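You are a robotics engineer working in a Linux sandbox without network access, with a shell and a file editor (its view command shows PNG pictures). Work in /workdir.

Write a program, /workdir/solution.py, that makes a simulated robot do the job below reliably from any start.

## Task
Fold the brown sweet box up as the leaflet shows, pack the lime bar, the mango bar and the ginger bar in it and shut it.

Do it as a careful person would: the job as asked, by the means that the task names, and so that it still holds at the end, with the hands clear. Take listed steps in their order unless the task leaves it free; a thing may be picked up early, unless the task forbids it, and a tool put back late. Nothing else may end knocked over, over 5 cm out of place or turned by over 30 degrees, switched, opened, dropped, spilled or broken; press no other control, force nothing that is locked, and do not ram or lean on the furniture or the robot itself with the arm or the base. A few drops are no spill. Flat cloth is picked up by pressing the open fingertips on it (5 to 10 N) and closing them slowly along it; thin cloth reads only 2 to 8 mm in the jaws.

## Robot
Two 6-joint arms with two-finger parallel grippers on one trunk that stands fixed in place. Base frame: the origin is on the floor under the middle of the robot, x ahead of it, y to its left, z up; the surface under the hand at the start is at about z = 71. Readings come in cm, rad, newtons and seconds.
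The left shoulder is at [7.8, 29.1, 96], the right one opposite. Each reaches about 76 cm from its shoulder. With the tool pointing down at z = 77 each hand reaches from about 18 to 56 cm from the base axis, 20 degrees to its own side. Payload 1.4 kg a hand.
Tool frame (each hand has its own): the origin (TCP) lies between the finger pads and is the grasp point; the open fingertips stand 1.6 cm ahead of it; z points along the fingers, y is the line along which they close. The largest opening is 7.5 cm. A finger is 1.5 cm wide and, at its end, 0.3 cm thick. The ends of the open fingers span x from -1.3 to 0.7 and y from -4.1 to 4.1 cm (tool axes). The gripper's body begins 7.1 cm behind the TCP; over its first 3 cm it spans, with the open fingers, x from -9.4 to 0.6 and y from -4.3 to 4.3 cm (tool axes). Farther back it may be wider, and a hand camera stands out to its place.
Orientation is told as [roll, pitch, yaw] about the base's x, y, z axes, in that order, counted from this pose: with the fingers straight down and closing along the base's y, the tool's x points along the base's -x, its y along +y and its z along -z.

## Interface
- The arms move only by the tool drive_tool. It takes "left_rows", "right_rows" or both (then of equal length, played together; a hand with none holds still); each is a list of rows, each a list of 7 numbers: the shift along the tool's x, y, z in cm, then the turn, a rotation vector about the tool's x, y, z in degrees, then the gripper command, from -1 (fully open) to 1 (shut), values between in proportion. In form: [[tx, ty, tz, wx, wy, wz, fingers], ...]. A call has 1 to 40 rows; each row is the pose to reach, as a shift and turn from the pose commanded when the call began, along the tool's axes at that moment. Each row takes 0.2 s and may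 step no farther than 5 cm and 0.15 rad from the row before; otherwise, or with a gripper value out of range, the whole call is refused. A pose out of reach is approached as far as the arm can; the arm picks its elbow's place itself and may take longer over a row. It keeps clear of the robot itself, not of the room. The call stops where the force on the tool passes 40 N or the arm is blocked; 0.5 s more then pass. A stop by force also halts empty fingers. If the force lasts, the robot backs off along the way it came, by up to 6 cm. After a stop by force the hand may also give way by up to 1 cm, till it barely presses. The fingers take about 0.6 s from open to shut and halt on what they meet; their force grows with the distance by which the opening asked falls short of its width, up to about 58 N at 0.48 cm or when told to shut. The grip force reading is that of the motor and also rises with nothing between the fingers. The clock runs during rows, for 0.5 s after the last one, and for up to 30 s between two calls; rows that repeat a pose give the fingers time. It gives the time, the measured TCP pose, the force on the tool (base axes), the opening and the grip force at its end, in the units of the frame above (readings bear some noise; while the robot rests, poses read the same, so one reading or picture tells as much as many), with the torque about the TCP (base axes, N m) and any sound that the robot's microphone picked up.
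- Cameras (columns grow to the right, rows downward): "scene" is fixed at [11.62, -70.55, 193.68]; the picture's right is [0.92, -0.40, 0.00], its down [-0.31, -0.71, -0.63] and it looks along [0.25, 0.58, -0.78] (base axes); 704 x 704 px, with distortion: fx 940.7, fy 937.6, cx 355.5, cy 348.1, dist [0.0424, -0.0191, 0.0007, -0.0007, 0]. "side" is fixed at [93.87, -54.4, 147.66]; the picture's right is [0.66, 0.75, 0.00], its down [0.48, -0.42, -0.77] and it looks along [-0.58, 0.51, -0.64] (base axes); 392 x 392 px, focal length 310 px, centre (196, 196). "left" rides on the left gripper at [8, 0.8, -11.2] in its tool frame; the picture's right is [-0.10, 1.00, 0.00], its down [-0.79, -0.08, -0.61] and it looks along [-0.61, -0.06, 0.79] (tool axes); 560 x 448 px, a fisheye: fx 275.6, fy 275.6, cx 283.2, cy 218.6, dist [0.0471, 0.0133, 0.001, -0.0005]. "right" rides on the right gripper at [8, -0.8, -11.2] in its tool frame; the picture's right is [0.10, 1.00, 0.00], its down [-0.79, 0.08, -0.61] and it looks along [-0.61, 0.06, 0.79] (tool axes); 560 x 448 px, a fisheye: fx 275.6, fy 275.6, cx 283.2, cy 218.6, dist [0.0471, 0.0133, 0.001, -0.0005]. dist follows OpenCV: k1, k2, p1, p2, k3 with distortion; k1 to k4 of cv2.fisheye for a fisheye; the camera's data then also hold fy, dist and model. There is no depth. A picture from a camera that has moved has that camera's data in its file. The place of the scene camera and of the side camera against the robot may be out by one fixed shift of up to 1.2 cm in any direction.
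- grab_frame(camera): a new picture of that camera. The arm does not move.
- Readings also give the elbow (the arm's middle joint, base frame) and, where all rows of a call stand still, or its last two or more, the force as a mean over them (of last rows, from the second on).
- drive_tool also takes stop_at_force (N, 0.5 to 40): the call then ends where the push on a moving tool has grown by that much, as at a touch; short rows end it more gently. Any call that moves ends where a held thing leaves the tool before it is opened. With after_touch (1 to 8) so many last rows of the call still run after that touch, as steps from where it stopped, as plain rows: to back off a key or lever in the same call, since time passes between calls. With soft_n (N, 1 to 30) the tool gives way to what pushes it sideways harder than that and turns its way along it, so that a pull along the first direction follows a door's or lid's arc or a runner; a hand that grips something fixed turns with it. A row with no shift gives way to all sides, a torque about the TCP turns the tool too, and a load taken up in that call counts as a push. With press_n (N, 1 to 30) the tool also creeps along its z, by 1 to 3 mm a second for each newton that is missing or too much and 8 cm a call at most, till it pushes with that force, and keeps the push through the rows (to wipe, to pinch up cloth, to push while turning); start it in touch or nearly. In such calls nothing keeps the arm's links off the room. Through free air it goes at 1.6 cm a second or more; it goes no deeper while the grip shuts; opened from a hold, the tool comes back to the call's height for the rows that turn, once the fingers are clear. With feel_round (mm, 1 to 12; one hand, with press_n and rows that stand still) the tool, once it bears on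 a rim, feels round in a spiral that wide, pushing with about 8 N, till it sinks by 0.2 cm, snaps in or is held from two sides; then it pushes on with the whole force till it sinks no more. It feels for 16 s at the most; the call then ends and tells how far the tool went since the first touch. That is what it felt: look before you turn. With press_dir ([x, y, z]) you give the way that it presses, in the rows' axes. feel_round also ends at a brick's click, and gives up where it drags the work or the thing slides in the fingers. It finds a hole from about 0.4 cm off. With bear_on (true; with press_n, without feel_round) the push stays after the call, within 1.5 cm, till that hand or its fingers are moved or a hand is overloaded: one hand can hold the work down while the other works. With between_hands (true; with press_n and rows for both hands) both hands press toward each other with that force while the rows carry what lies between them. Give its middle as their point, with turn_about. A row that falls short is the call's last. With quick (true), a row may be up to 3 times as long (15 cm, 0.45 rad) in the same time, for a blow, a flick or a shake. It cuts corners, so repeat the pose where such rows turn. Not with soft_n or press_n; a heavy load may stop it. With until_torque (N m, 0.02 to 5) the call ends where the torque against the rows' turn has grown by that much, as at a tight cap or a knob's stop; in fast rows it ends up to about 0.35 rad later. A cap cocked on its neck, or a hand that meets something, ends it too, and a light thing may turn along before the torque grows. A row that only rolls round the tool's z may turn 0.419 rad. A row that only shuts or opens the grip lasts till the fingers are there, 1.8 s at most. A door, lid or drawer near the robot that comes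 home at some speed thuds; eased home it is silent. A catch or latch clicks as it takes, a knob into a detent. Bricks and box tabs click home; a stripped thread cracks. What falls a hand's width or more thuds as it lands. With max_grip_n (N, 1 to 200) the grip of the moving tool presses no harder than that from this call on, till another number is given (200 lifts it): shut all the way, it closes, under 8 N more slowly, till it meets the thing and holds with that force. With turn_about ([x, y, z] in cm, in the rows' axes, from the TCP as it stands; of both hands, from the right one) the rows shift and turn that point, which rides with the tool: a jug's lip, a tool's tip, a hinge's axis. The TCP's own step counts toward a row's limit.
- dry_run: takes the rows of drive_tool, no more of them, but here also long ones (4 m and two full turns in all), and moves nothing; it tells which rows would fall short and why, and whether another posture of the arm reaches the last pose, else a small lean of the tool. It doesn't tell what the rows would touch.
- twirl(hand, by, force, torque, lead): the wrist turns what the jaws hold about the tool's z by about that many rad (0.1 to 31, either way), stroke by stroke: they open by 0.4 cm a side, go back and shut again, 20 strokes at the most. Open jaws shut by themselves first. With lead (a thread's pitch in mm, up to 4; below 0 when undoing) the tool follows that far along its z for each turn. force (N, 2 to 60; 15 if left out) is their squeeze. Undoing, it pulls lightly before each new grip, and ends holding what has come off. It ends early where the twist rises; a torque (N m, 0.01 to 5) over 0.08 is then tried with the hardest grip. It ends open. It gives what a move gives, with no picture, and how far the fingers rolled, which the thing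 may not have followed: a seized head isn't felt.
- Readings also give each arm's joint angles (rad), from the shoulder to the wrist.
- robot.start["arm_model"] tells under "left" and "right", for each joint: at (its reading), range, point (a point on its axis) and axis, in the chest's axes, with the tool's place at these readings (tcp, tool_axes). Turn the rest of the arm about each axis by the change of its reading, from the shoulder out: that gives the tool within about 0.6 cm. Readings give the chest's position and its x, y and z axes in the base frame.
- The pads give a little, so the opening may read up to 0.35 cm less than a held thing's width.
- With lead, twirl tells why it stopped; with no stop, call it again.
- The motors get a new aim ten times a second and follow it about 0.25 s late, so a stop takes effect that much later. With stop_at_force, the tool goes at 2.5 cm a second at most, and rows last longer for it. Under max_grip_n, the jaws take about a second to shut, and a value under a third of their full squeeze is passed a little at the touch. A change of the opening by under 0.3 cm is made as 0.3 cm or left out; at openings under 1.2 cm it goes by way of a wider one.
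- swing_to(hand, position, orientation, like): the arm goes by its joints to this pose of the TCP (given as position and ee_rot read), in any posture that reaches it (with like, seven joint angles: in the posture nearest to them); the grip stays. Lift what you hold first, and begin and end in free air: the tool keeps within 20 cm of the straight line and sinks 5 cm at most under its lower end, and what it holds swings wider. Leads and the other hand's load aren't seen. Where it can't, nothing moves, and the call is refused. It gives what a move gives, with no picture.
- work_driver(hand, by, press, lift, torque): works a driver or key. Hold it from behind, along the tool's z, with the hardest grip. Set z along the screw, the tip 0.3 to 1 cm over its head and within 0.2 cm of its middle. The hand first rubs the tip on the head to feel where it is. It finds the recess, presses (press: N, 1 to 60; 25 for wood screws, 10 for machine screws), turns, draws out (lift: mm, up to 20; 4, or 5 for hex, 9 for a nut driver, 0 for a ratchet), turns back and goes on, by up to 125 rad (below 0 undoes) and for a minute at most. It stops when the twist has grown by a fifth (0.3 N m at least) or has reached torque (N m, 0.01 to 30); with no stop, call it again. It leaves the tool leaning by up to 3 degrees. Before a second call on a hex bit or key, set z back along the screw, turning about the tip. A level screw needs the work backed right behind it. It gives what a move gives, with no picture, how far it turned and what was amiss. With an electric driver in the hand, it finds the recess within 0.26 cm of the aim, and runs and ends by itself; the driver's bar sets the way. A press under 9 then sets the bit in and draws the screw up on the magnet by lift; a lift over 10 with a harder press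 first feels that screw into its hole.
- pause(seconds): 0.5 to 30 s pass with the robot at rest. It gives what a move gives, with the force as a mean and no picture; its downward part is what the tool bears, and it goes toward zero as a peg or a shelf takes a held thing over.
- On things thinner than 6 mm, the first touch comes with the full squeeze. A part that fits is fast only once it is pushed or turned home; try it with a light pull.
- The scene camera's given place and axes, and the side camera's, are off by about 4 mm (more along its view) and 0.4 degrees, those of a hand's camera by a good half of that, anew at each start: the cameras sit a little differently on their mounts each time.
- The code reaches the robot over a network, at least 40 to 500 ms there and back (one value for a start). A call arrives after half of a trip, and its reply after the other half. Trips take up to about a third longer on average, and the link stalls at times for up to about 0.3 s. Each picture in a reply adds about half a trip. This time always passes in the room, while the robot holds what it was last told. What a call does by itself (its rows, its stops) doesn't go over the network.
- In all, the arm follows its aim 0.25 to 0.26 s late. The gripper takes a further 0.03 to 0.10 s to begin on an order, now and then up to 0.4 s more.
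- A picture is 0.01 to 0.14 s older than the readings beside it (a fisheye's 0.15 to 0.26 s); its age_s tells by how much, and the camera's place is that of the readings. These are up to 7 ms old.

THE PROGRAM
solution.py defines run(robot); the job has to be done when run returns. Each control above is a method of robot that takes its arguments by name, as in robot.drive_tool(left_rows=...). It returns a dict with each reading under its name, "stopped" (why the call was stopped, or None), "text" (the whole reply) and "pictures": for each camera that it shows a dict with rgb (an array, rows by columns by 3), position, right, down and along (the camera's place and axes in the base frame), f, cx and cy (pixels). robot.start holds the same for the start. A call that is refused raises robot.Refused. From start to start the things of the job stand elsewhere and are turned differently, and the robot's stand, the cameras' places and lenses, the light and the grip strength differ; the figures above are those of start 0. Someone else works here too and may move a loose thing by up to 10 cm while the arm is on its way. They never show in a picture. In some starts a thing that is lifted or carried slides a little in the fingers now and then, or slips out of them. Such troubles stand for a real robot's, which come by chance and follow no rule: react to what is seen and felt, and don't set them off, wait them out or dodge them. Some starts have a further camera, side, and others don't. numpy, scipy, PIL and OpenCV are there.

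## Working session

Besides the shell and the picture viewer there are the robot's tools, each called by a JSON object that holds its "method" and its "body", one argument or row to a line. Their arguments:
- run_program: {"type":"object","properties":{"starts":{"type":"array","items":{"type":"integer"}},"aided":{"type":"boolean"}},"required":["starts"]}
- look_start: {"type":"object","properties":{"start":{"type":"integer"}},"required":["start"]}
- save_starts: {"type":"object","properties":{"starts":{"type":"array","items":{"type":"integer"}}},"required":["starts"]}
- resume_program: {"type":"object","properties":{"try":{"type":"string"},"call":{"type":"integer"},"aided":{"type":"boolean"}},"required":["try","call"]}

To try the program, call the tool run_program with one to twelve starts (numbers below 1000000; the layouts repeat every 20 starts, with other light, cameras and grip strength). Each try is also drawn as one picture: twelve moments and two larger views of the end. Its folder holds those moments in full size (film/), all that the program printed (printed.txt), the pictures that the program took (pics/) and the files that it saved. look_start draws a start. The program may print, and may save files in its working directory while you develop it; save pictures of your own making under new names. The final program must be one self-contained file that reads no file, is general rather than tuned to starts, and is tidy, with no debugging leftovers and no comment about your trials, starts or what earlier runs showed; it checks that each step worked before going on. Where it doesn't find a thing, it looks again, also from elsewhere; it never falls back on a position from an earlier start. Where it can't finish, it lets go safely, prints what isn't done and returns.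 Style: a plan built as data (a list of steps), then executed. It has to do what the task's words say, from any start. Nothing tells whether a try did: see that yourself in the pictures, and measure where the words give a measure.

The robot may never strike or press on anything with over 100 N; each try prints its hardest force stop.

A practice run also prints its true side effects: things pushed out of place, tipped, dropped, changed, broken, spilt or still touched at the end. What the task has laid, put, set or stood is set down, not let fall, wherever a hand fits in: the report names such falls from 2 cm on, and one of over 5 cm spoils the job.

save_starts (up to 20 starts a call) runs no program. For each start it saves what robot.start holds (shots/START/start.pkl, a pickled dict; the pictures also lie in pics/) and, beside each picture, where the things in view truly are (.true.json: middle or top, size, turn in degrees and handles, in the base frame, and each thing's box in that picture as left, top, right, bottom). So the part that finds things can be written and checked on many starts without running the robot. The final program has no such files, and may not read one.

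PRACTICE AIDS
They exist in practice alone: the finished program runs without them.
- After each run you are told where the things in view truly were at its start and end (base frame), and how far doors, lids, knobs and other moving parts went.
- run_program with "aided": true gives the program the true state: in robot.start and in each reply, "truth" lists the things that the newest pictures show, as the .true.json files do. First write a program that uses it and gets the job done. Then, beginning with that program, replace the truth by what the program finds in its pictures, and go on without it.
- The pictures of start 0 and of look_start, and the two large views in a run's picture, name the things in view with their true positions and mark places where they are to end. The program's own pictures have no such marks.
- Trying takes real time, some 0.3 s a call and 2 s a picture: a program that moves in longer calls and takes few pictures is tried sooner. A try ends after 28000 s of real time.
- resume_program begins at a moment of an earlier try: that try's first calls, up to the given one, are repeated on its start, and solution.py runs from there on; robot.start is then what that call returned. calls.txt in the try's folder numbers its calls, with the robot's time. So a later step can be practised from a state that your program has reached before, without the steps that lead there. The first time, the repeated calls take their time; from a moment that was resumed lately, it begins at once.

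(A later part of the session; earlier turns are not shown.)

View /workdir/v/s0.png

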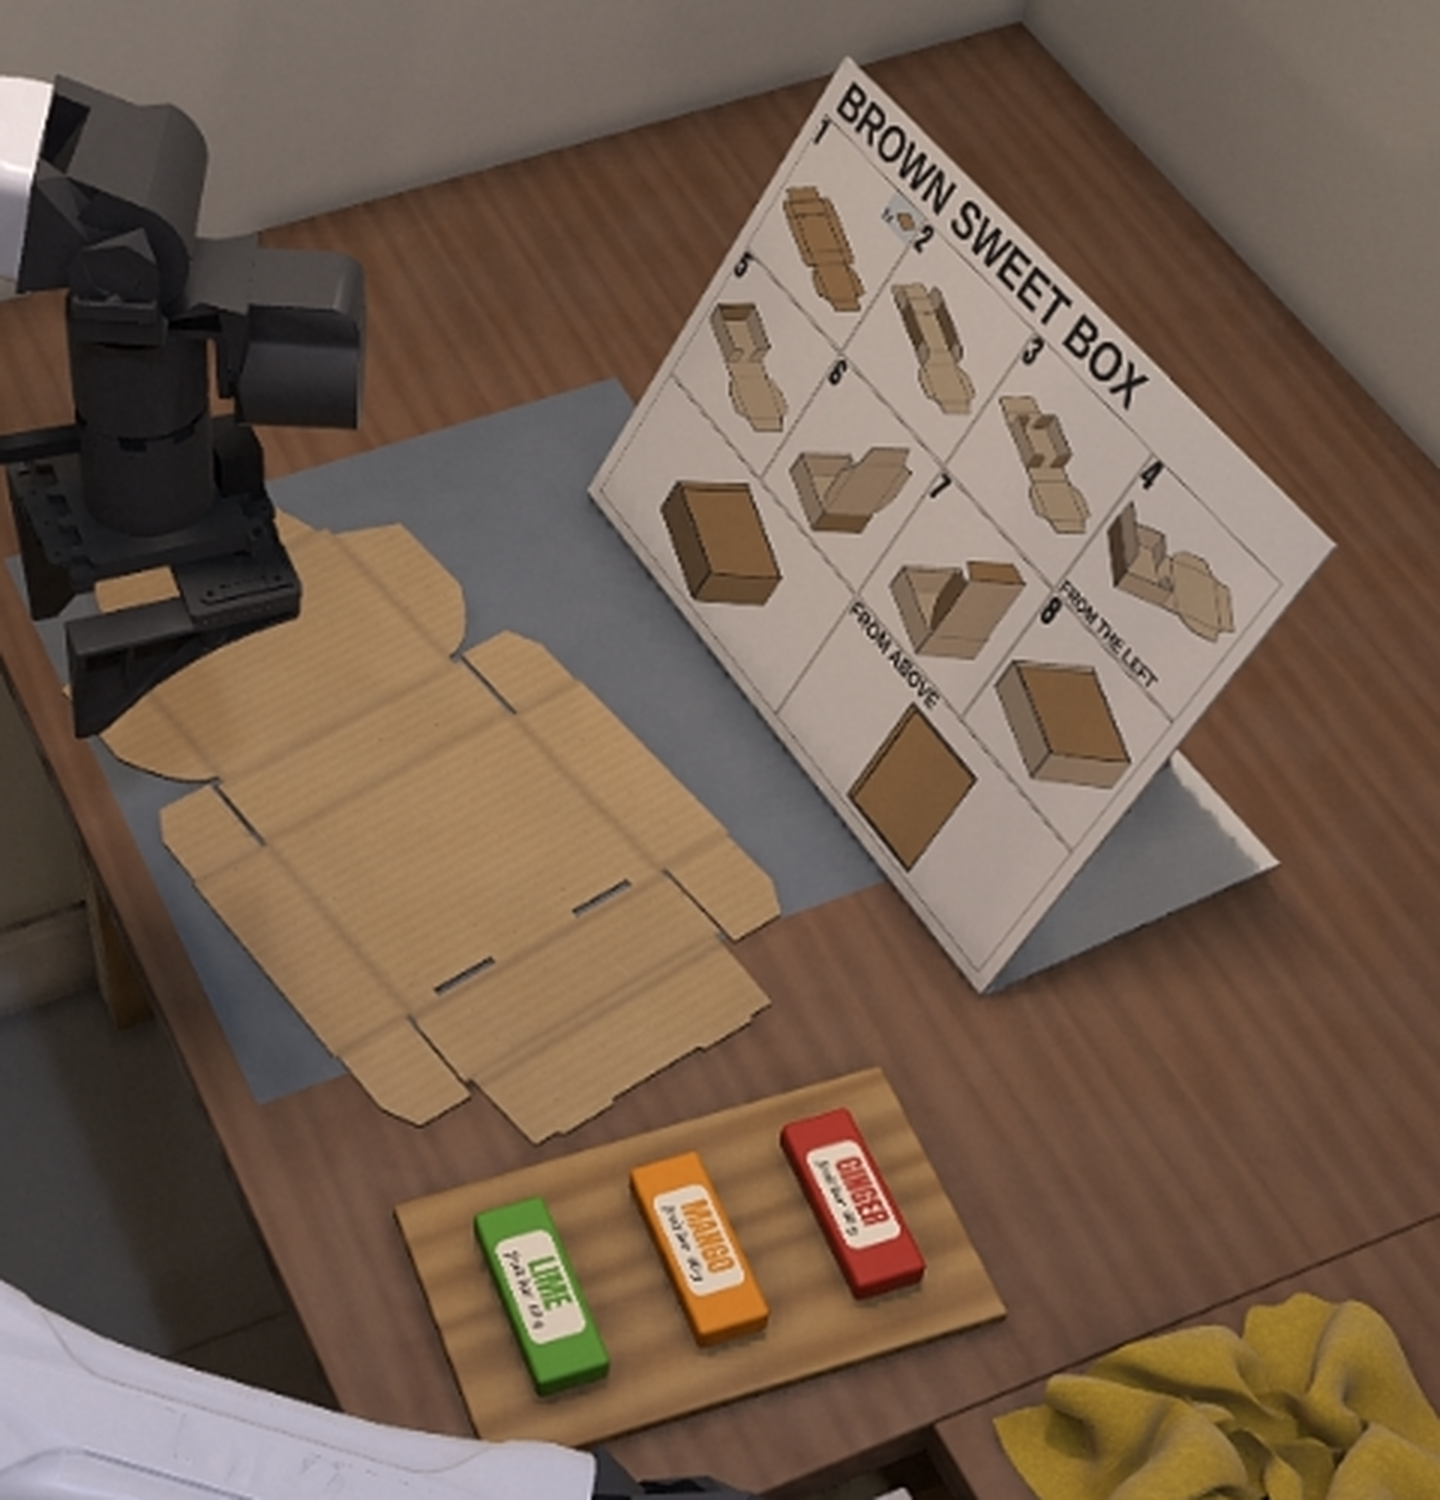

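View /workdir/v/scenes0.png

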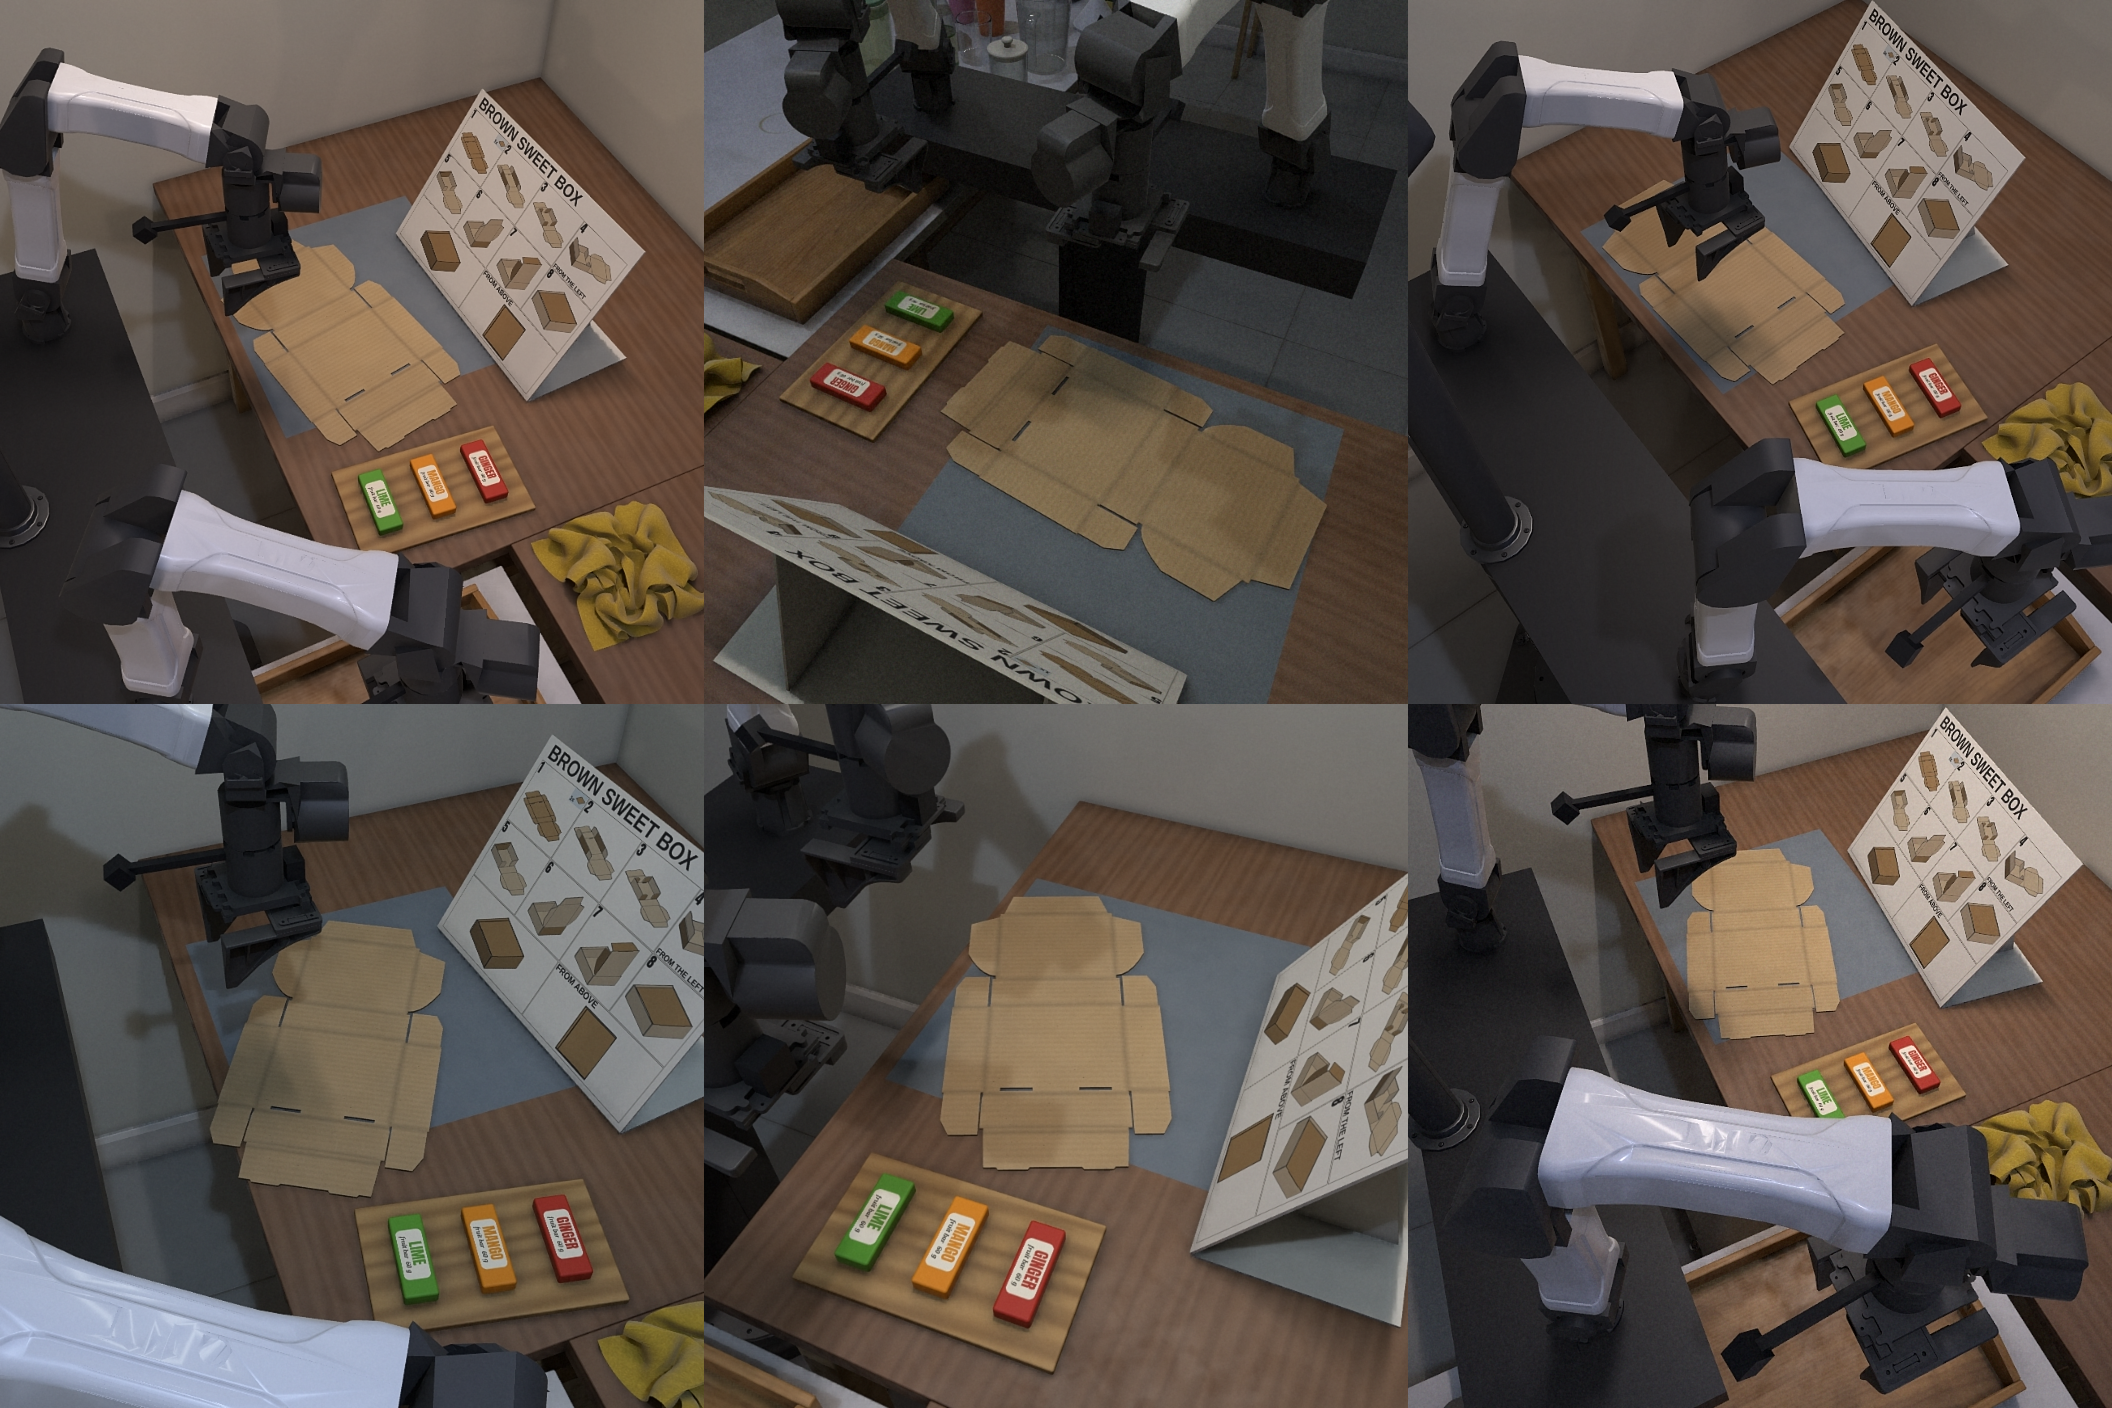

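View /workdir/v/scenes1.png

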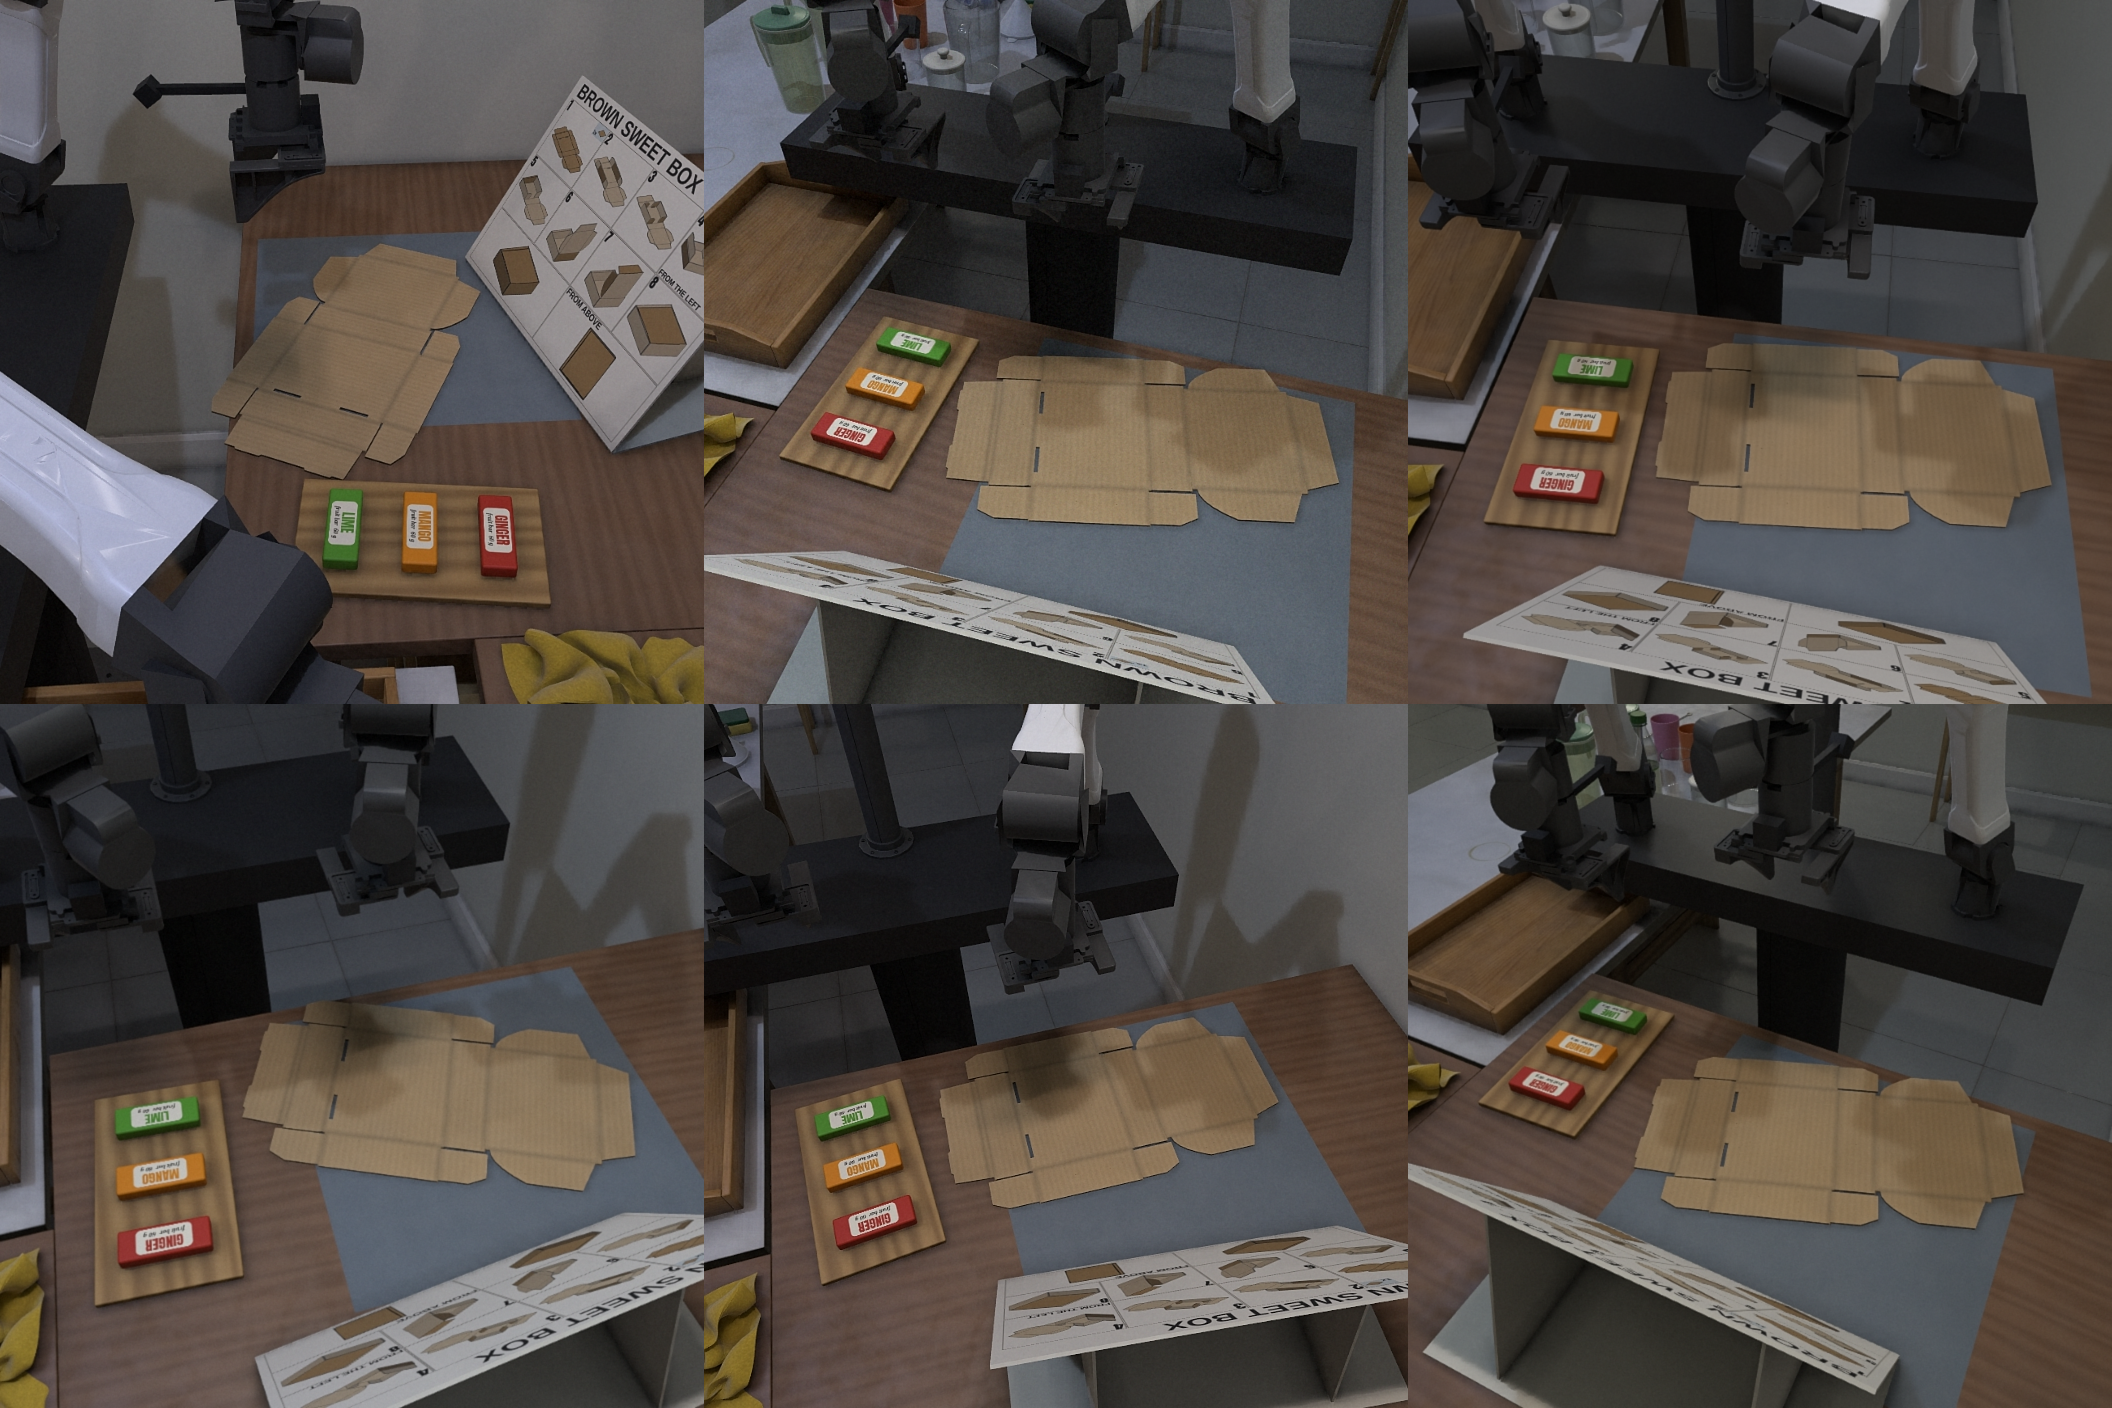

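View /workdir/v/scenes2.png

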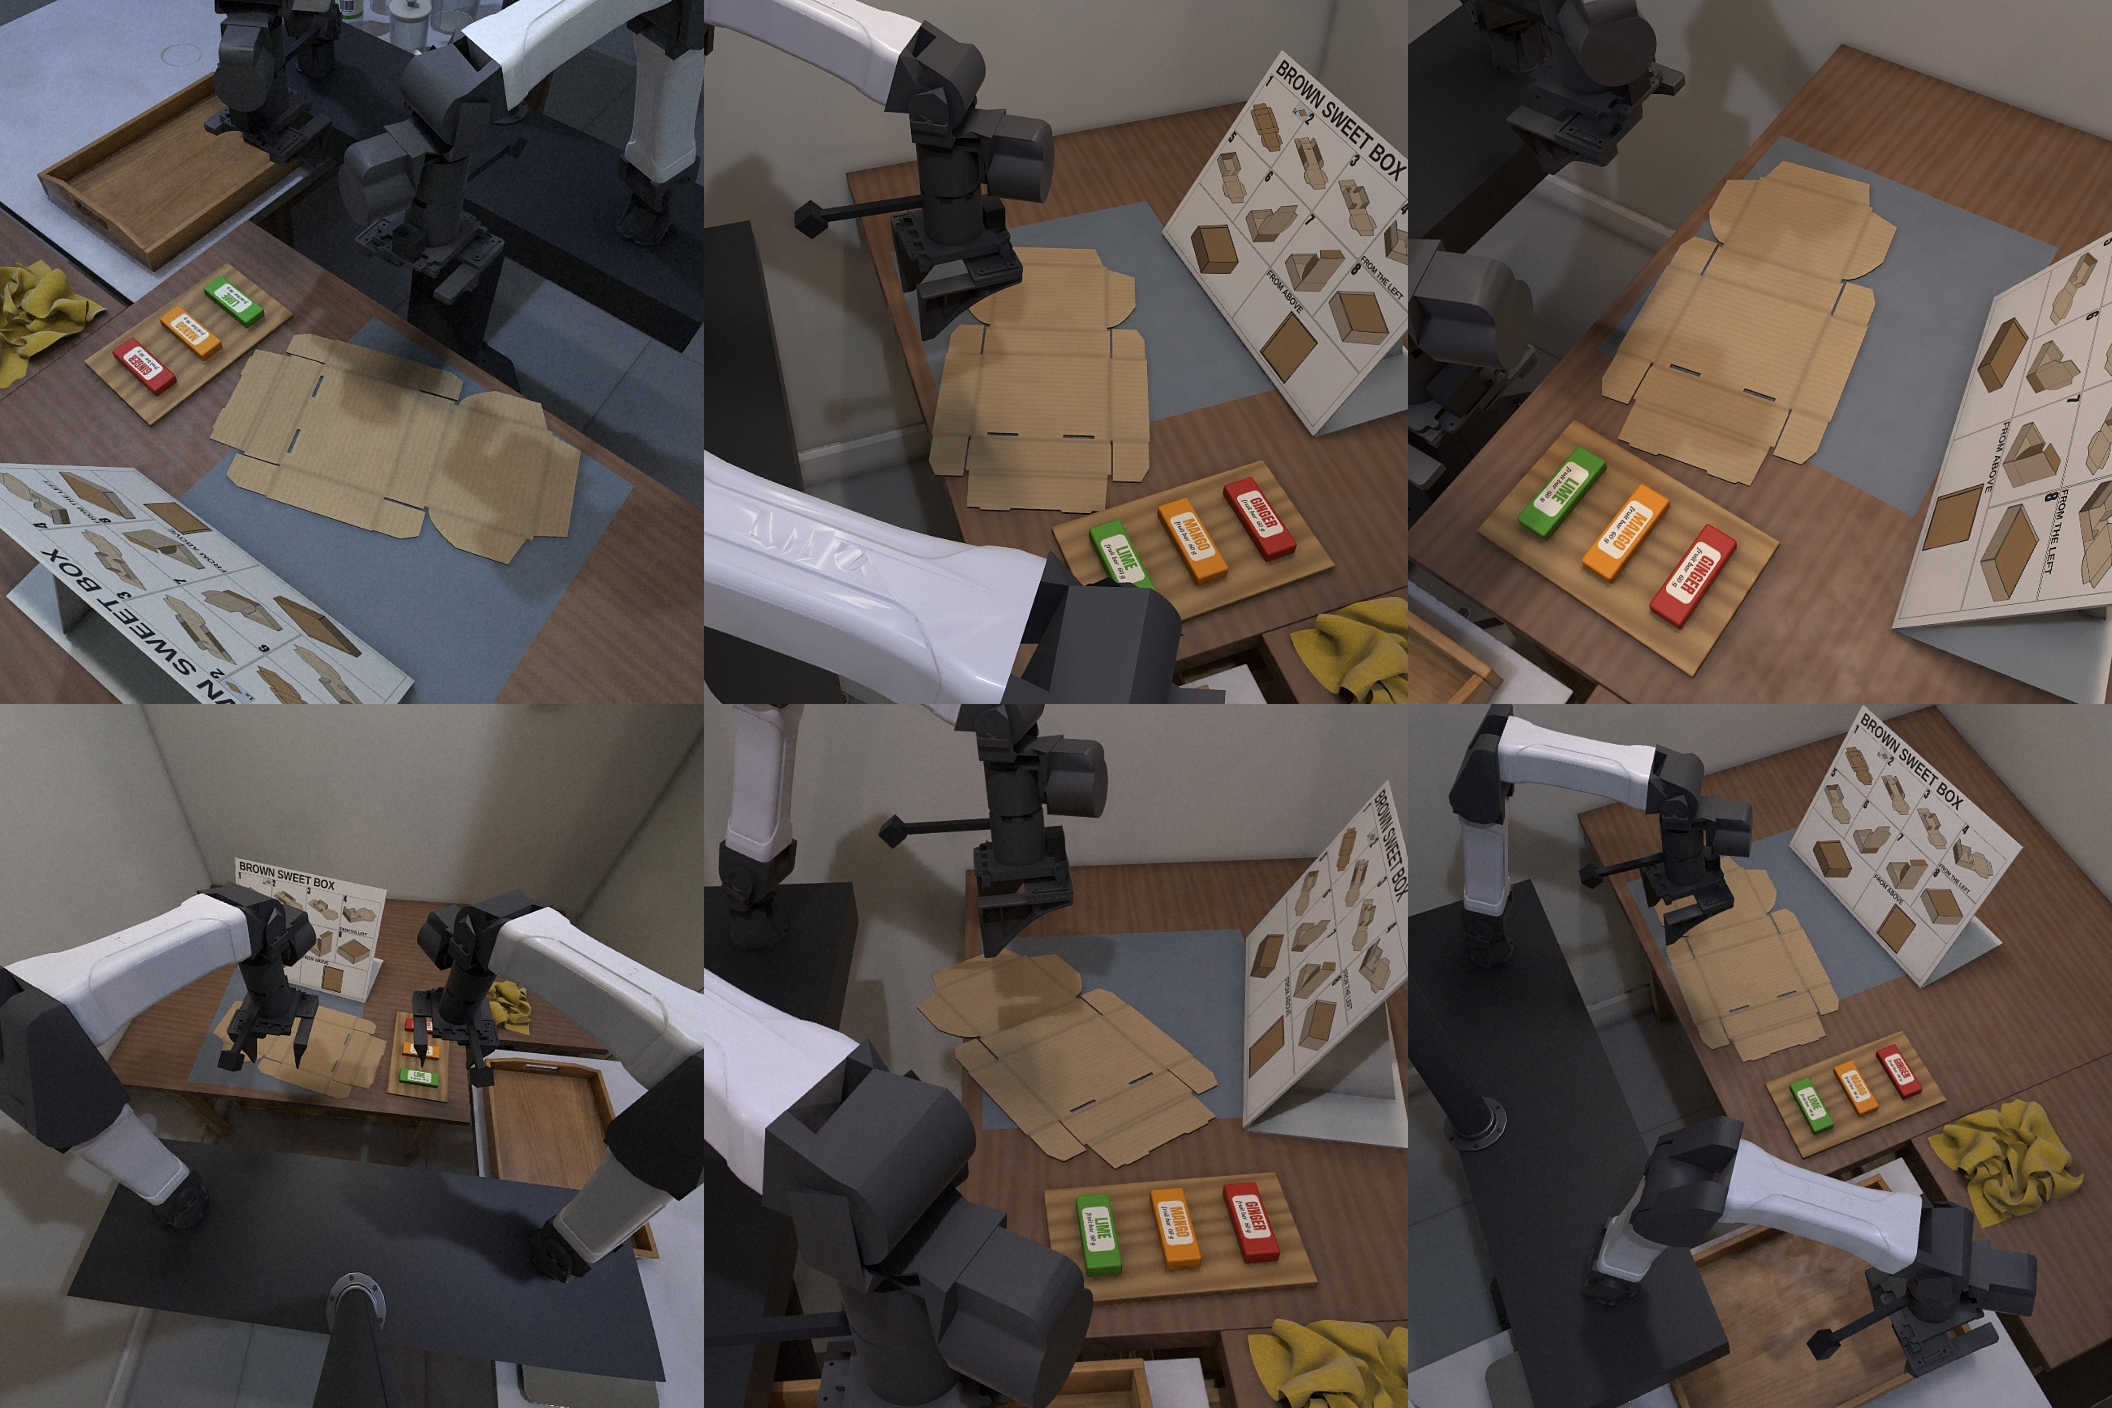

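```bash
cd /workdir; python3 -c "
import json,pickle,glob
import numpy as np
for i in range(20):
    T={}
    for f in glob.glob(f'shots/{i}/pics/*.true.json'):
        for t in json.load(open(f))['things']: T[t['name']]=t
    d=pickle.load(open(f'shots/{i}/start.pkl','rb'))
    b=T['brown sweet box']
    print(i,b['centre'],b['size'],b['yaw'],'| bars',[(T[n]['centre'],T[n]['yaw']) for n in ['lime bar','mango bar','ginger bar']],T['lime bar']['size'])
    print('    ',list(d['pictures']),np.round(d['pictures']['scene']['position']),d['pictures']['scene']['f'],d['left_position'],d['right_position'],d['chest position'],[n for n in T if 'brown' not in n and 'bar' not in n])
"
python3 -c "
import json,glob,numpy as np
for i in [0,1,3,4,5]:
    T={}
    for f in glob.glob(f'shots/{i}/pics/*.true.json'):
        for t in json.load(open(f))['things']: T[t['name']]=t
    b=T['brown sweet box']; a=np.radians(b['yaw']); R=np.array([[np.cos(a),np.sin(a)],[-np.sin(a),np.cos(a)]])
    L=lambda p: np.round(R@(np.array(p[:2])-b['centre'][:2]),1)
    print(i)
    for n,t in T.items():
        if 'pivot' in t: print('  ',n,L(t['centre']),L(t['pivot']),[L(h) for h in t.get('handles',[])],t['shut_open'])
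" | head -50
```

```text
0 [49.3, 15.8, 73.1] [16.3, 14.3, 0.3] 12.0 | bars [([41.6, -11.0, 74.7], -95.0), ([49.6, -11.7, 74.7], -95.0), ([57.6, -12.4, 74.7], -95.0)] [9.6, 3.6, 1.7]
     ['scene', 'right', 'left', 'side'] [ 12. -71. 194.] 940.7 [29.7, 15.42, 98.24] [26.95, -45.54, 96.41] [0.01, 0.03, 95.99] ['wooden tray']
1 [48.5, 18.4, 73.1] [16.3, 14.3, 0.3] -6.0 | bars [([40.9, -11.4, 74.7], -91.0), ([48.9, -11.4, 74.7], -91.0), ([56.9, -11.5, 74.7], -91.0)] [9.6, 3.6, 1.7]
     ['scene', 'right', 'left', 'side'] [ 99.  40. 147.] 723.6 [35.76, 16.81, 94.24] [36.78, -14.61, 94.21] [0.02, -0.02, 96.0] ['sweets board']
2 [47.3, 19.5, 73.1] [16.3, 14.3, 0.3] 3.0 | bars [([43.4, -10.4, 74.7], -103.0), ([51.2, -12.2, 74.7], -103.0), ([59.0, -14.0, 74.7], -103.0)] [9.6, 3.6, 1.7]
     ['scene', 'right', 'left', 'side'] [ -6. -57. 193.] 916.5 [35.95, 16.2, 94.19] [27.18, -44.6, 97.98] [0.01, 0.01, 96.01] ['wooden tray']
3 [45.2, 17.2, 73.1] [16.3, 14.3, 0.3] -30.0 | bars [([44.4, -10.8, 74.7], -101.0), ([52.3, -12.3, 74.7], -101.0), ([60.1, -13.8, 74.7], -101.0)] [9.6, 3.6, 1.7]
     ['scene', 'right', 'left', 'side'] [ 22. -56. 162.] 940.7 [33.95, 19.94, 94.21] [27.08, -45.38, 99.23] [-0.02, -0.01, 96.0] ['wooden tray']
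4 [49.6, 17.6, 73.1] [16.3, 14.3, 0.3] 24.0 | bars [([43.4, -11.4, 74.7], -87.0), ([51.4, -11.0, 74.7], -87.0), ([59.4, -10.5, 74.7], -87.0)] [9.6, 3.6, 1.7]
     ['scene', 'right', 'left', 'side'] [ 76. -41. 144.] 805.0 [31.05, 12.31, 96.47] [36.04, -16.0, 94.21] [0.01, -0.01, 96.0] ['sweets board', 'wooden tray']
5 [47.7, 19.6, 73.1] [16.3, 14.3, 0.3] -20.0 | bars [([43.9, -11.5, 74.7], -91.0), ([51.9, -11.6, 74.7], -91.0), ([59.9, -11.7, 74.7], -91.0)] [9.6, 3.6, 1.7]
     ['scene', 'right', 'left', 'side'] [ 16. -53. 162.] 663.3 [30.31, 13.91, 101.7] [27.4, -44.52, 100.85] [0.01, -0.01, 95.99] ['wooden tray']
6 [44.9, 15.9, 73.1] [16.3, 14.3, 0.3] -26.0 | bars [([44.0, -10.8, 74.7], -97.0), ([52.0, -11.7, 74.7], -97.0), ([59.9, -12.7, 74.7], -97.0)] [9.6, 3.6, 1.7]
     ['scene', 'right', 'left', 'side'] [ 42. -74. 154.] 940.7 [34.19, 19.72, 97.63] [34.07, -51.68, 94.21] [0.0, -0.0, 96.0] ['wooden tray']
7 [48.1, 16.3, 73.1] [16.3, 14.3, 0.3] 14.0 | bars [([42.0, -10.5, 74.7], -92.0), ([50.0, -10.8, 74.7], -92.0), ([58.0, -11.1, 74.7], -92.0)] [9.6, 3.6, 1.7]
     ['scene', 'right', 'left', 'side'] [103.  29. 147.] 736.7 [31.51, 10.79, 94.31] [30.49, -13.54, 97.26] [-0.0, 0.01, 96.0] ['sweets board']
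8 [47.3, 16.3, 73.1] [16.3, 14.3, 0.3] 5.0 | bars [([43.4, -11.0, 74.7], -88.0), ([51.4, -10.7, 74.7], -88.0), ([59.4, -10.4, 74.7], -88.0)] [9.6, 3.6, 1.7]
     ['scene', 'right', 'left', 'side'] [ 95.  18. 153.] 748.9 [36.61, 14.79, 94.28] [35.45, -17.29, 94.23] [0.01, 0.01, 96.0] ['sweets board']
9 [47.0, 17.2, 73.1] [16.3, 14.3, 0.3] -24.0 | bars [([45.7, -11.0, 74.7], -93.0), ([53.7, -11.4, 74.7], -93.0), ([61.7, -11.9, 74.7], -93.0)] [9.6, 3.6, 1.7]
     ['scene', 'right', 'left', 'side'] [102.  -2. 153.] 791.6 [35.06, 18.02, 94.25] [31.43, -11.15, 94.24] [-0.0, -0.0, 96.0] ['sweets board']
10 [46.0, 16.8, 73.1] [16.3, 14.3, 0.3] -2.0 | bars [([40.3, -12.1, 74.7], -85.0), ([48.3, -11.4, 74.7], -85.0), ([56.3, -10.7, 74.7], -85.0)] [9.6, 3.6, 1.7]
     ['scene', 'right', 'left', 'side'] [ 95.   3. 154.] 667.0 [36.3, 15.76, 94.3] [29.77, -14.88, 101.16] [-0.02, 0.01, 96.02] []
11 [48.2, 18.7, 73.1] [16.3, 14.3, 0.3] 20.0 | bars [([40.2, -12.5, 74.7], -87.0), ([48.2, -12.1, 74.7], -87.0), ([56.2, -11.6, 74.7], -87.0)] [9.6, 3.6, 1.7]
     ['scene', 'right', 'left', 'side'] [102.  44. 143.] 710.0 [31.04, 12.38, 99.56] [36.7, -14.55, 94.21] [0.0, 0.0, 95.99] ['sweets board', 'wooden tray']
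12 [50.0, 15.2, 73.1] [16.3, 14.3, 0.3] 22.0 | bars [([45.8, -11.1, 74.7], -93.0), ([53.8, -11.6, 74.7], -93.0), ([61.8, -12.0, 74.7], -93.0)] [9.6, 3.6, 1.7]
     ['scene', 'right', 'left', 'side'] [ 86.  45. 156.] 701.9 [35.46, 17.19, 94.19] [31.37, -11.26, 94.29] [0.0, 0.03, 95.99] ['sweets board']
13 [45.6, 13.5, 73.1] [16.3, 14.3, 0.3] -21.0 | bars [([45.4, -12.8, 74.7], -88.0), ([53.4, -12.5, 74.7], -88.0), ([61.4, -12.2, 74.7], -88.0)] [9.6, 3.6, 1.7]
     ['scene', 'right', 'left', 'side'] [ 21. -61. 159.] 940.7 [31.44, 11.19, 94.29] [26.41, -46.13, 98.43] [0.01, -0.01, 96.01] ['wooden tray']
14 [47.3, 15.4, 73.1] [16.3, 14.3, 0.3] 10.0 | bars [([42.4, -11.0, 74.7], -91.0), ([50.4, -11.2, 74.7], -91.0), ([58.4, -11.3, 74.7], -91.0)] [9.6, 3.6, 1.7]
     ['scene', 'right', 'left', 'side'] [ 79. -32. 155.] 856.6 [31.1, 11.95, 98.85] [36.06, -15.9, 94.23] [-0.02, -0.02, 96.02] ['sweets board', 'wooden tray']
15 [47.9, 16.3, 73.1] [16.3, 14.3, 0.3] -13.0 | bars [([40.5, -10.7, 74.7], -93.0), ([48.5, -11.1, 74.7], -93.0), ([56.5, -11.5, 74.7], -93.0)] [9.6, 3.6, 1.7]
     ['scene', 'right', 'left', 'side'] [  3.   1. 148.] 318.4 [28.9, 17.03, 98.8] [31.5, -11.18, 99.35] [0.01, -0.01, 96.0] ['sweets board']
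16 [46.3, 16.4, 73.1] [16.3, 14.3, 0.3] 31.0 | bars [([45.4, -12.5, 74.7], -88.0), ([53.4, -12.3, 74.7], -88.0), ([61.4, -12.0, 74.7], -88.0)] [9.6, 3.6, 1.7]
     ['scene', 'right', 'left', 'side'] [ 38. -74. 151.] 940.7 [35.38, 16.95, 94.27] [26.78, -45.49, 97.2] [-0.04, 0.01, 96.0] ['wooden tray']
17 [46.3, 17.1, 73.1] [16.3, 14.3, 0.3] -4.0 | bars [([43.8, -12.4, 74.7], -91.0), ([51.8, -12.5, 74.7], -91.0), ([59.8, -12.6, 74.7], -91.0)] [9.6, 3.6, 1.7]
     ['scene', 'right', 'left', 'side'] [  9. -70. 198.] 856.3 [30.42, 13.83, 98.99] [33.73, -51.23, 94.64] [0.0, 0.02, 96.0] ['wooden tray']
18 [49.3, 19.5, 73.1] [16.3, 14.3, 0.3] 3.0 | bars [([40.8, -12.0, 74.7], -83.0), ([48.7, -11.1, 74.7], -83.0), ([56.7, -10.2, 74.7], -83.0)] [9.6, 3.6, 1.7]
     ['scene', 'right', 'left', 'side'] [ -30. -118.  189.] 940.7 [38.53, 18.41, 94.19] [34.87, -50.26, 94.04] [0.0, -0.02, 96.02] ['wooden tray']
19 [52.3, 15.4, 73.1] [16.3, 14.3, 0.3] 12.0 | bars [([43.5, -10.9, 74.7], -94.0), ([51.5, -11.5, 74.7], -94.0), ([59.5, -12.1, 74.7], -94.0)] [9.6, 3.6, 1.7]
     ['scene', 'right', 'left', 'side'] [ 26. -66. 154.] 940.7 [30.61, 13.17, 98.28] [25.79, -46.48, 96.23] [0.01, -0.0, 96.0] ['wooden tray', 'sweets board']
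0
   brown sweet box left side [-10.5   0.1] [-8.2  0.1] [] [90.0, 0.0]
   brown sweet box left back ear [-10.4   9.6] [-10.5   6.9] [array([-9.4, 11.5])] [90.0, 0.0]
   brown sweet box left front ear [-10.5  -9.6] [-10.6  -6.7] [array([ -9.6, -12. ])] [90.0, 0.0]
   brown sweet box left lid wing [-9.3 18.9] [-7.6 18.6] [array([-10.7,  20.1])] [90.0, 0.0]
   brown sweet box back wall [0.1 9.6] [0.1 7.1] [] [90.0, 0.0]
   brown sweet box front wall [-0.1 -9.5] [-0.1 -7.1] [] [90.0, 0.0]
   brown sweet box lid [ 0.2 18.6] [ 0.1 11.8] [] [90.0, 0.0]
   brown sweet box wall top [ -0.  -12.2] [ -0.1 -11.8] [] [90.0, 0.0]
   brown sweet box inner wall [ -0.1 -14.8] [ -0.1 -12.6] [array([ -0.1, -16.3])] [90.0, 0.0]
   brown sweet box right side [10.5 -0.1] [ 8.2 -0. ] [] [90.0, 0.0]
1
   brown sweet box left side [-10.6   0.1] [-8.1  0. ] [] [90.0, 0.0]
   brown sweet box left front ear [-10.6  -9.7] [-10.7  -6.8] [array([ -9.7, -12. ])] [90.0, 0.0]
   brown sweet box left back ear [-10.5   9.6] [-10.6   6.9] [array([-9.5, 11.6])] [90.0, 0.0]
   brown sweet box front wall [-0.1 -9.6] [-0.1 -7.1] [] [90.0, 0.0]
   brown sweet box wall top [ -0.1 -12.3] [ -0.2 -11.9] [] [90.0, 0.0]
   brown sweet box back wall [0.  9.5] [0.1 7.1] [] [90.0, 0.0]
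   brown sweet box inner wall [ -0.1 -14.9] [ -0.1 -12.6] [array([ -0.2, -16.4])] [90.0, 0.0]
   brown sweet box left lid wing [-9.3 18.9] [-7.6 18.6] [array([-10.6,  20. ])] [90.0, 0.0]
   brown sweet box right side [10.5 -0.1] [ 8.1 -0. ] [] [90.0, 0.0]
   brown sweet box lid [ 0.2 18.5] [ 0.1 11.9] [] [90.0, 0.0]
3
   brown sweet box left side [-10.6  -0.1] [-8.1 -0.1] [] [90.0, 0.0]
   brown sweet box left front ear [-10.5  -9.9] [-10.6  -6.9] [array([ -9.5, -12.2])] [90.0, 0.0]
   brown sweet box left back ear [-10.6   9.4] [-10.7   6.7] [array([-9.7, 11.4])] [90.0, 0.0]
   brown sweet box front wall [ 0.1 -9.5] [-0.  -7.2] [] [90.0, 0.0]
   brown sweet box wall top [  0.1 -12.2] [  0.  -11.9] [] [90.0, 0.0]
   brown sweet box inner wall [  0.  -14.9] [  0.1 -12.5] [array([  0.1, -16.3])] [90.0, 0.0]
   brown sweet box back wall [-0.1  9.5] [-0.1  7.1] [] [90.0, 0.0]
   brown sweet box left lid wing [-9.6 18.7] [-7.9 18.4] [array([-11. ,  19.8])] [90.0, 0.0]
   brown sweet box right side [10.5  0. ] [8.1 0.1] [] [90.0, 0.0]
   brown sweet box right front ear [10.6 -9.7] [10.6 -6.8] [array([ 10.1, -11.9])] [90.0, 0.0]
4
   brown sweet box left side [-10.5   0.1] [-8.1 -0. ] [] [90.0, 0.0]
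   brown sweet box left back ear [-10.4   9.6] [-10.5   6.9] [array([-9.4, 11.5])] [90.0, 0.0]
   brown sweet box left front ear [-10.6  -9.7] [-10.6  -6.8] [array([ -9.6, -12. ])] [90.0, 0.0]
   brown sweet box left lid wing [-9.3 18.8] [-7.5 18.6] [array([-10.6,  19.9])] [90.0, 0.0]
   brown sweet box back wall [0.1 9.5] [0.1 7.1] [] [90.0, 0.0]
   brown sweet box front wall [-0.  -9.6] [-0.  -7.2] [] [90.0, 0.0]
   brown sweet box wall top [ -0.1 -12.2] [ -0.  -11.9] [] [90.0, 0.0]
   brown sweet box lid [ 0.2 18.5] [ 0.1 11.8] [] [90.0, 0.0]
   brown sweet box inner wall [ -0.1 -15. ] [ -0.  -12.6] [array([ -0.1, -16.4])] [90.0, 0.0]
5
   brown sweet box left front ear [-10.5  -9.8] [-10.6  -6.9] [array([ -9.5, -12.1])] [90.0, 0.0]
   brown sweet box left side [-10.6  -0.1] [-8.2 -0.1] [] [90.0, 0.0]
   brown sweet box wall top [  0.1 -12.2] [  0.1 -11.9] [] [90.0, 0.0]
   brown sweet box front wall [ 0.1 -9.6] [ 0.  -7.1] [] [90.0, 0.0]
   brown sweet box inner wall [  0.1 -14.9] [  0.1 -12.5] [array([  0.1, -16.4])] [90.0, 0.0]
   brown sweet box left back ear [-10.7   9.4] [-10.7   6.8] [array([-9.7, 11.4])] [90.0, 0.0]
```

```bash
cd /workdir; mkdir -p dev; cat > dev/util.py <<'EOF'
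import json,glob,pickle,numpy as np,cv2
from PIL import Image
def load_start(i): return pickle.load(open(f'/workdir/shots/{i}/start.pkl','rb'))
def truth(i):
    T={}
    for f in glob.glob(f'/workdir/shots/{i}/pics/*.true.json'):
        for t in json.load(open(f))['things']: T[t['name']]=t
    return T
def load_pic(path):
    p=json.load(open(path[:-4]+'.json')); p['rgb']=np.array(Image.open(path).convert('RGB'))
    for k in ('position','right','down','along'): p[k]=np.array(p[k],float)
    return p
def project(p,P):
    P=np.asarray(P,float); d=P-p['position']
    x,y,z=d@p['right'],d@p['down'],d@p['along']
    fx=p['f'];fy=p.get('fy',fx); m=p.get('model'); k=p.get('dist')
    if m=='fisheye':
        r=np.hypot(x,y)+1e-9; t=np.arctan2(r,z); td=t*(1+k[0]*t**2+k[1]*t**4+k[2]*t**6+k[3]*t**8)
        u,v=x/r*td,y/r*td
    else:
        u,v=x/z,y/z
        if k is not None:
            r2=u*u+v*v; g=1+k[0]*r2+k[1]*r2**2+k[4]*r2**3
            u,v=u*g+2*k[2]*u*v+k[3]*(r2+2*u*u),v*g+k[2]*(r2+2*v*v)+2*k[3]*u*v
    return np.stack([fx*u+p['cx'],fy*v+p['cy']],-1)
def ortho(p,c,yaw,xr,yr,z,s=20,interp=cv2.INTER_CUBIC):
    xs=np.arange(xr[0],xr[1],1/s); ys=np.arange(yr[1],yr[0],-1/s)
    X,Y=np.meshgrid(xs,ys); a=np.radians(yaw)
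    P=np.stack([c[0]+np.cos(a)*X-np.sin(a)*Y,c[1]+np.sin(a)*X+np.cos(a)*Y,np.full_like(X,z)],-1)
    uv=project(p,P).astype(np.float32)
    return cv2.remap(p['rgb'],uv[...,0],uv[...,1],interp)
EOF
python3 - <<'EOF'
import sys; sys.path.insert(0,'dev')
from util import *
im=load_start(0)['pictures']['scene']['rgb']
src=np.float32([[848,57],[1335,545],[985,993],[588,492]])/3+[200,70]
src=(src-0.33).astype(np.float32)
W,H=1500,1100
dst=np.float32([[0,0],[W,0],[W,H],[0,H]])
M=cv2.getPerspectiveTransform(src,dst)
ref=cv2.warpPerspective(im,M,(W,H),flags=cv2.INTER_CUBIC)
acc=ref.astype(np.float32); n=1
sift=cv2.SIFT_create(4000)
g=cv2.cvtColor(cv2.resize(ref,(W//3,H//3),interpolation=cv2.INTER_AREA),cv2.COLOR_RGB2GRAY)
gref=cv2.cvtColor(ref,cv2.COLOR_RGB2GRAY).astype(np.float32)
quads={2:[[1873,2],[2025,158],[1915,304],[1790,147]],5:[[1947,709],[2083,864],[1944,1006],[1848,854]],17:[[1862,707],[2022,848],[1924,986],[1789,846]]}
for i,q in quads.items():
    im=load_start(i)['pictures']['scene']['rgb']
    q=np.float32(q)%704 if i!=2 else np.float32(q)-[1408,0]
    M=cv2.getPerspectiveTransform(np.float32(q),dst)
    w=cv2.warpPerspective(im,M,(W,H),flags=cv2.INTER_CUBIC)
    A=np.eye(3,dtype=np.float32)
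    for bl in (31,11,5):
        cc,A=cv2.findTransformECC(gref,cv2.cvtColor(w,cv2.COLOR_RGB2GRAY).astype(np.float32),A,cv2.MOTION_HOMOGRAPHY,(3,100,1e-6),None,bl)
    w=cv2.warpPerspective(w,A,(W,H),flags=cv2.INTER_CUBIC|cv2.WARP_INVERSE_MAP)
    print(i,cc); acc+=w;n+=1
a=acc/n
a=a+1.0*(a-cv2.GaussianBlur(a,(0,0),5))
Image.fromarray(np.clip(a*1.4,0,255).astype(np.uint8)).save('v/leaflet.png')
out=[]
for i in [14,9,8]:
    p=load_start(i)['pictures']['scene']; b=truth(i)['brown sweet box']
    o=ortho(p,b['centre'],b['yaw'],(-15,15),(-20,32),73.3,22)
    out.append(o)
Image.fromarray(np.clip(np.hstack(out)*1.4,0,255).astype(np.uint8)).save('v/blank.png')
EOF
```

```text
2 0.9798147730913551
5 0.9782335207489662
17 0.9774942382945164
```

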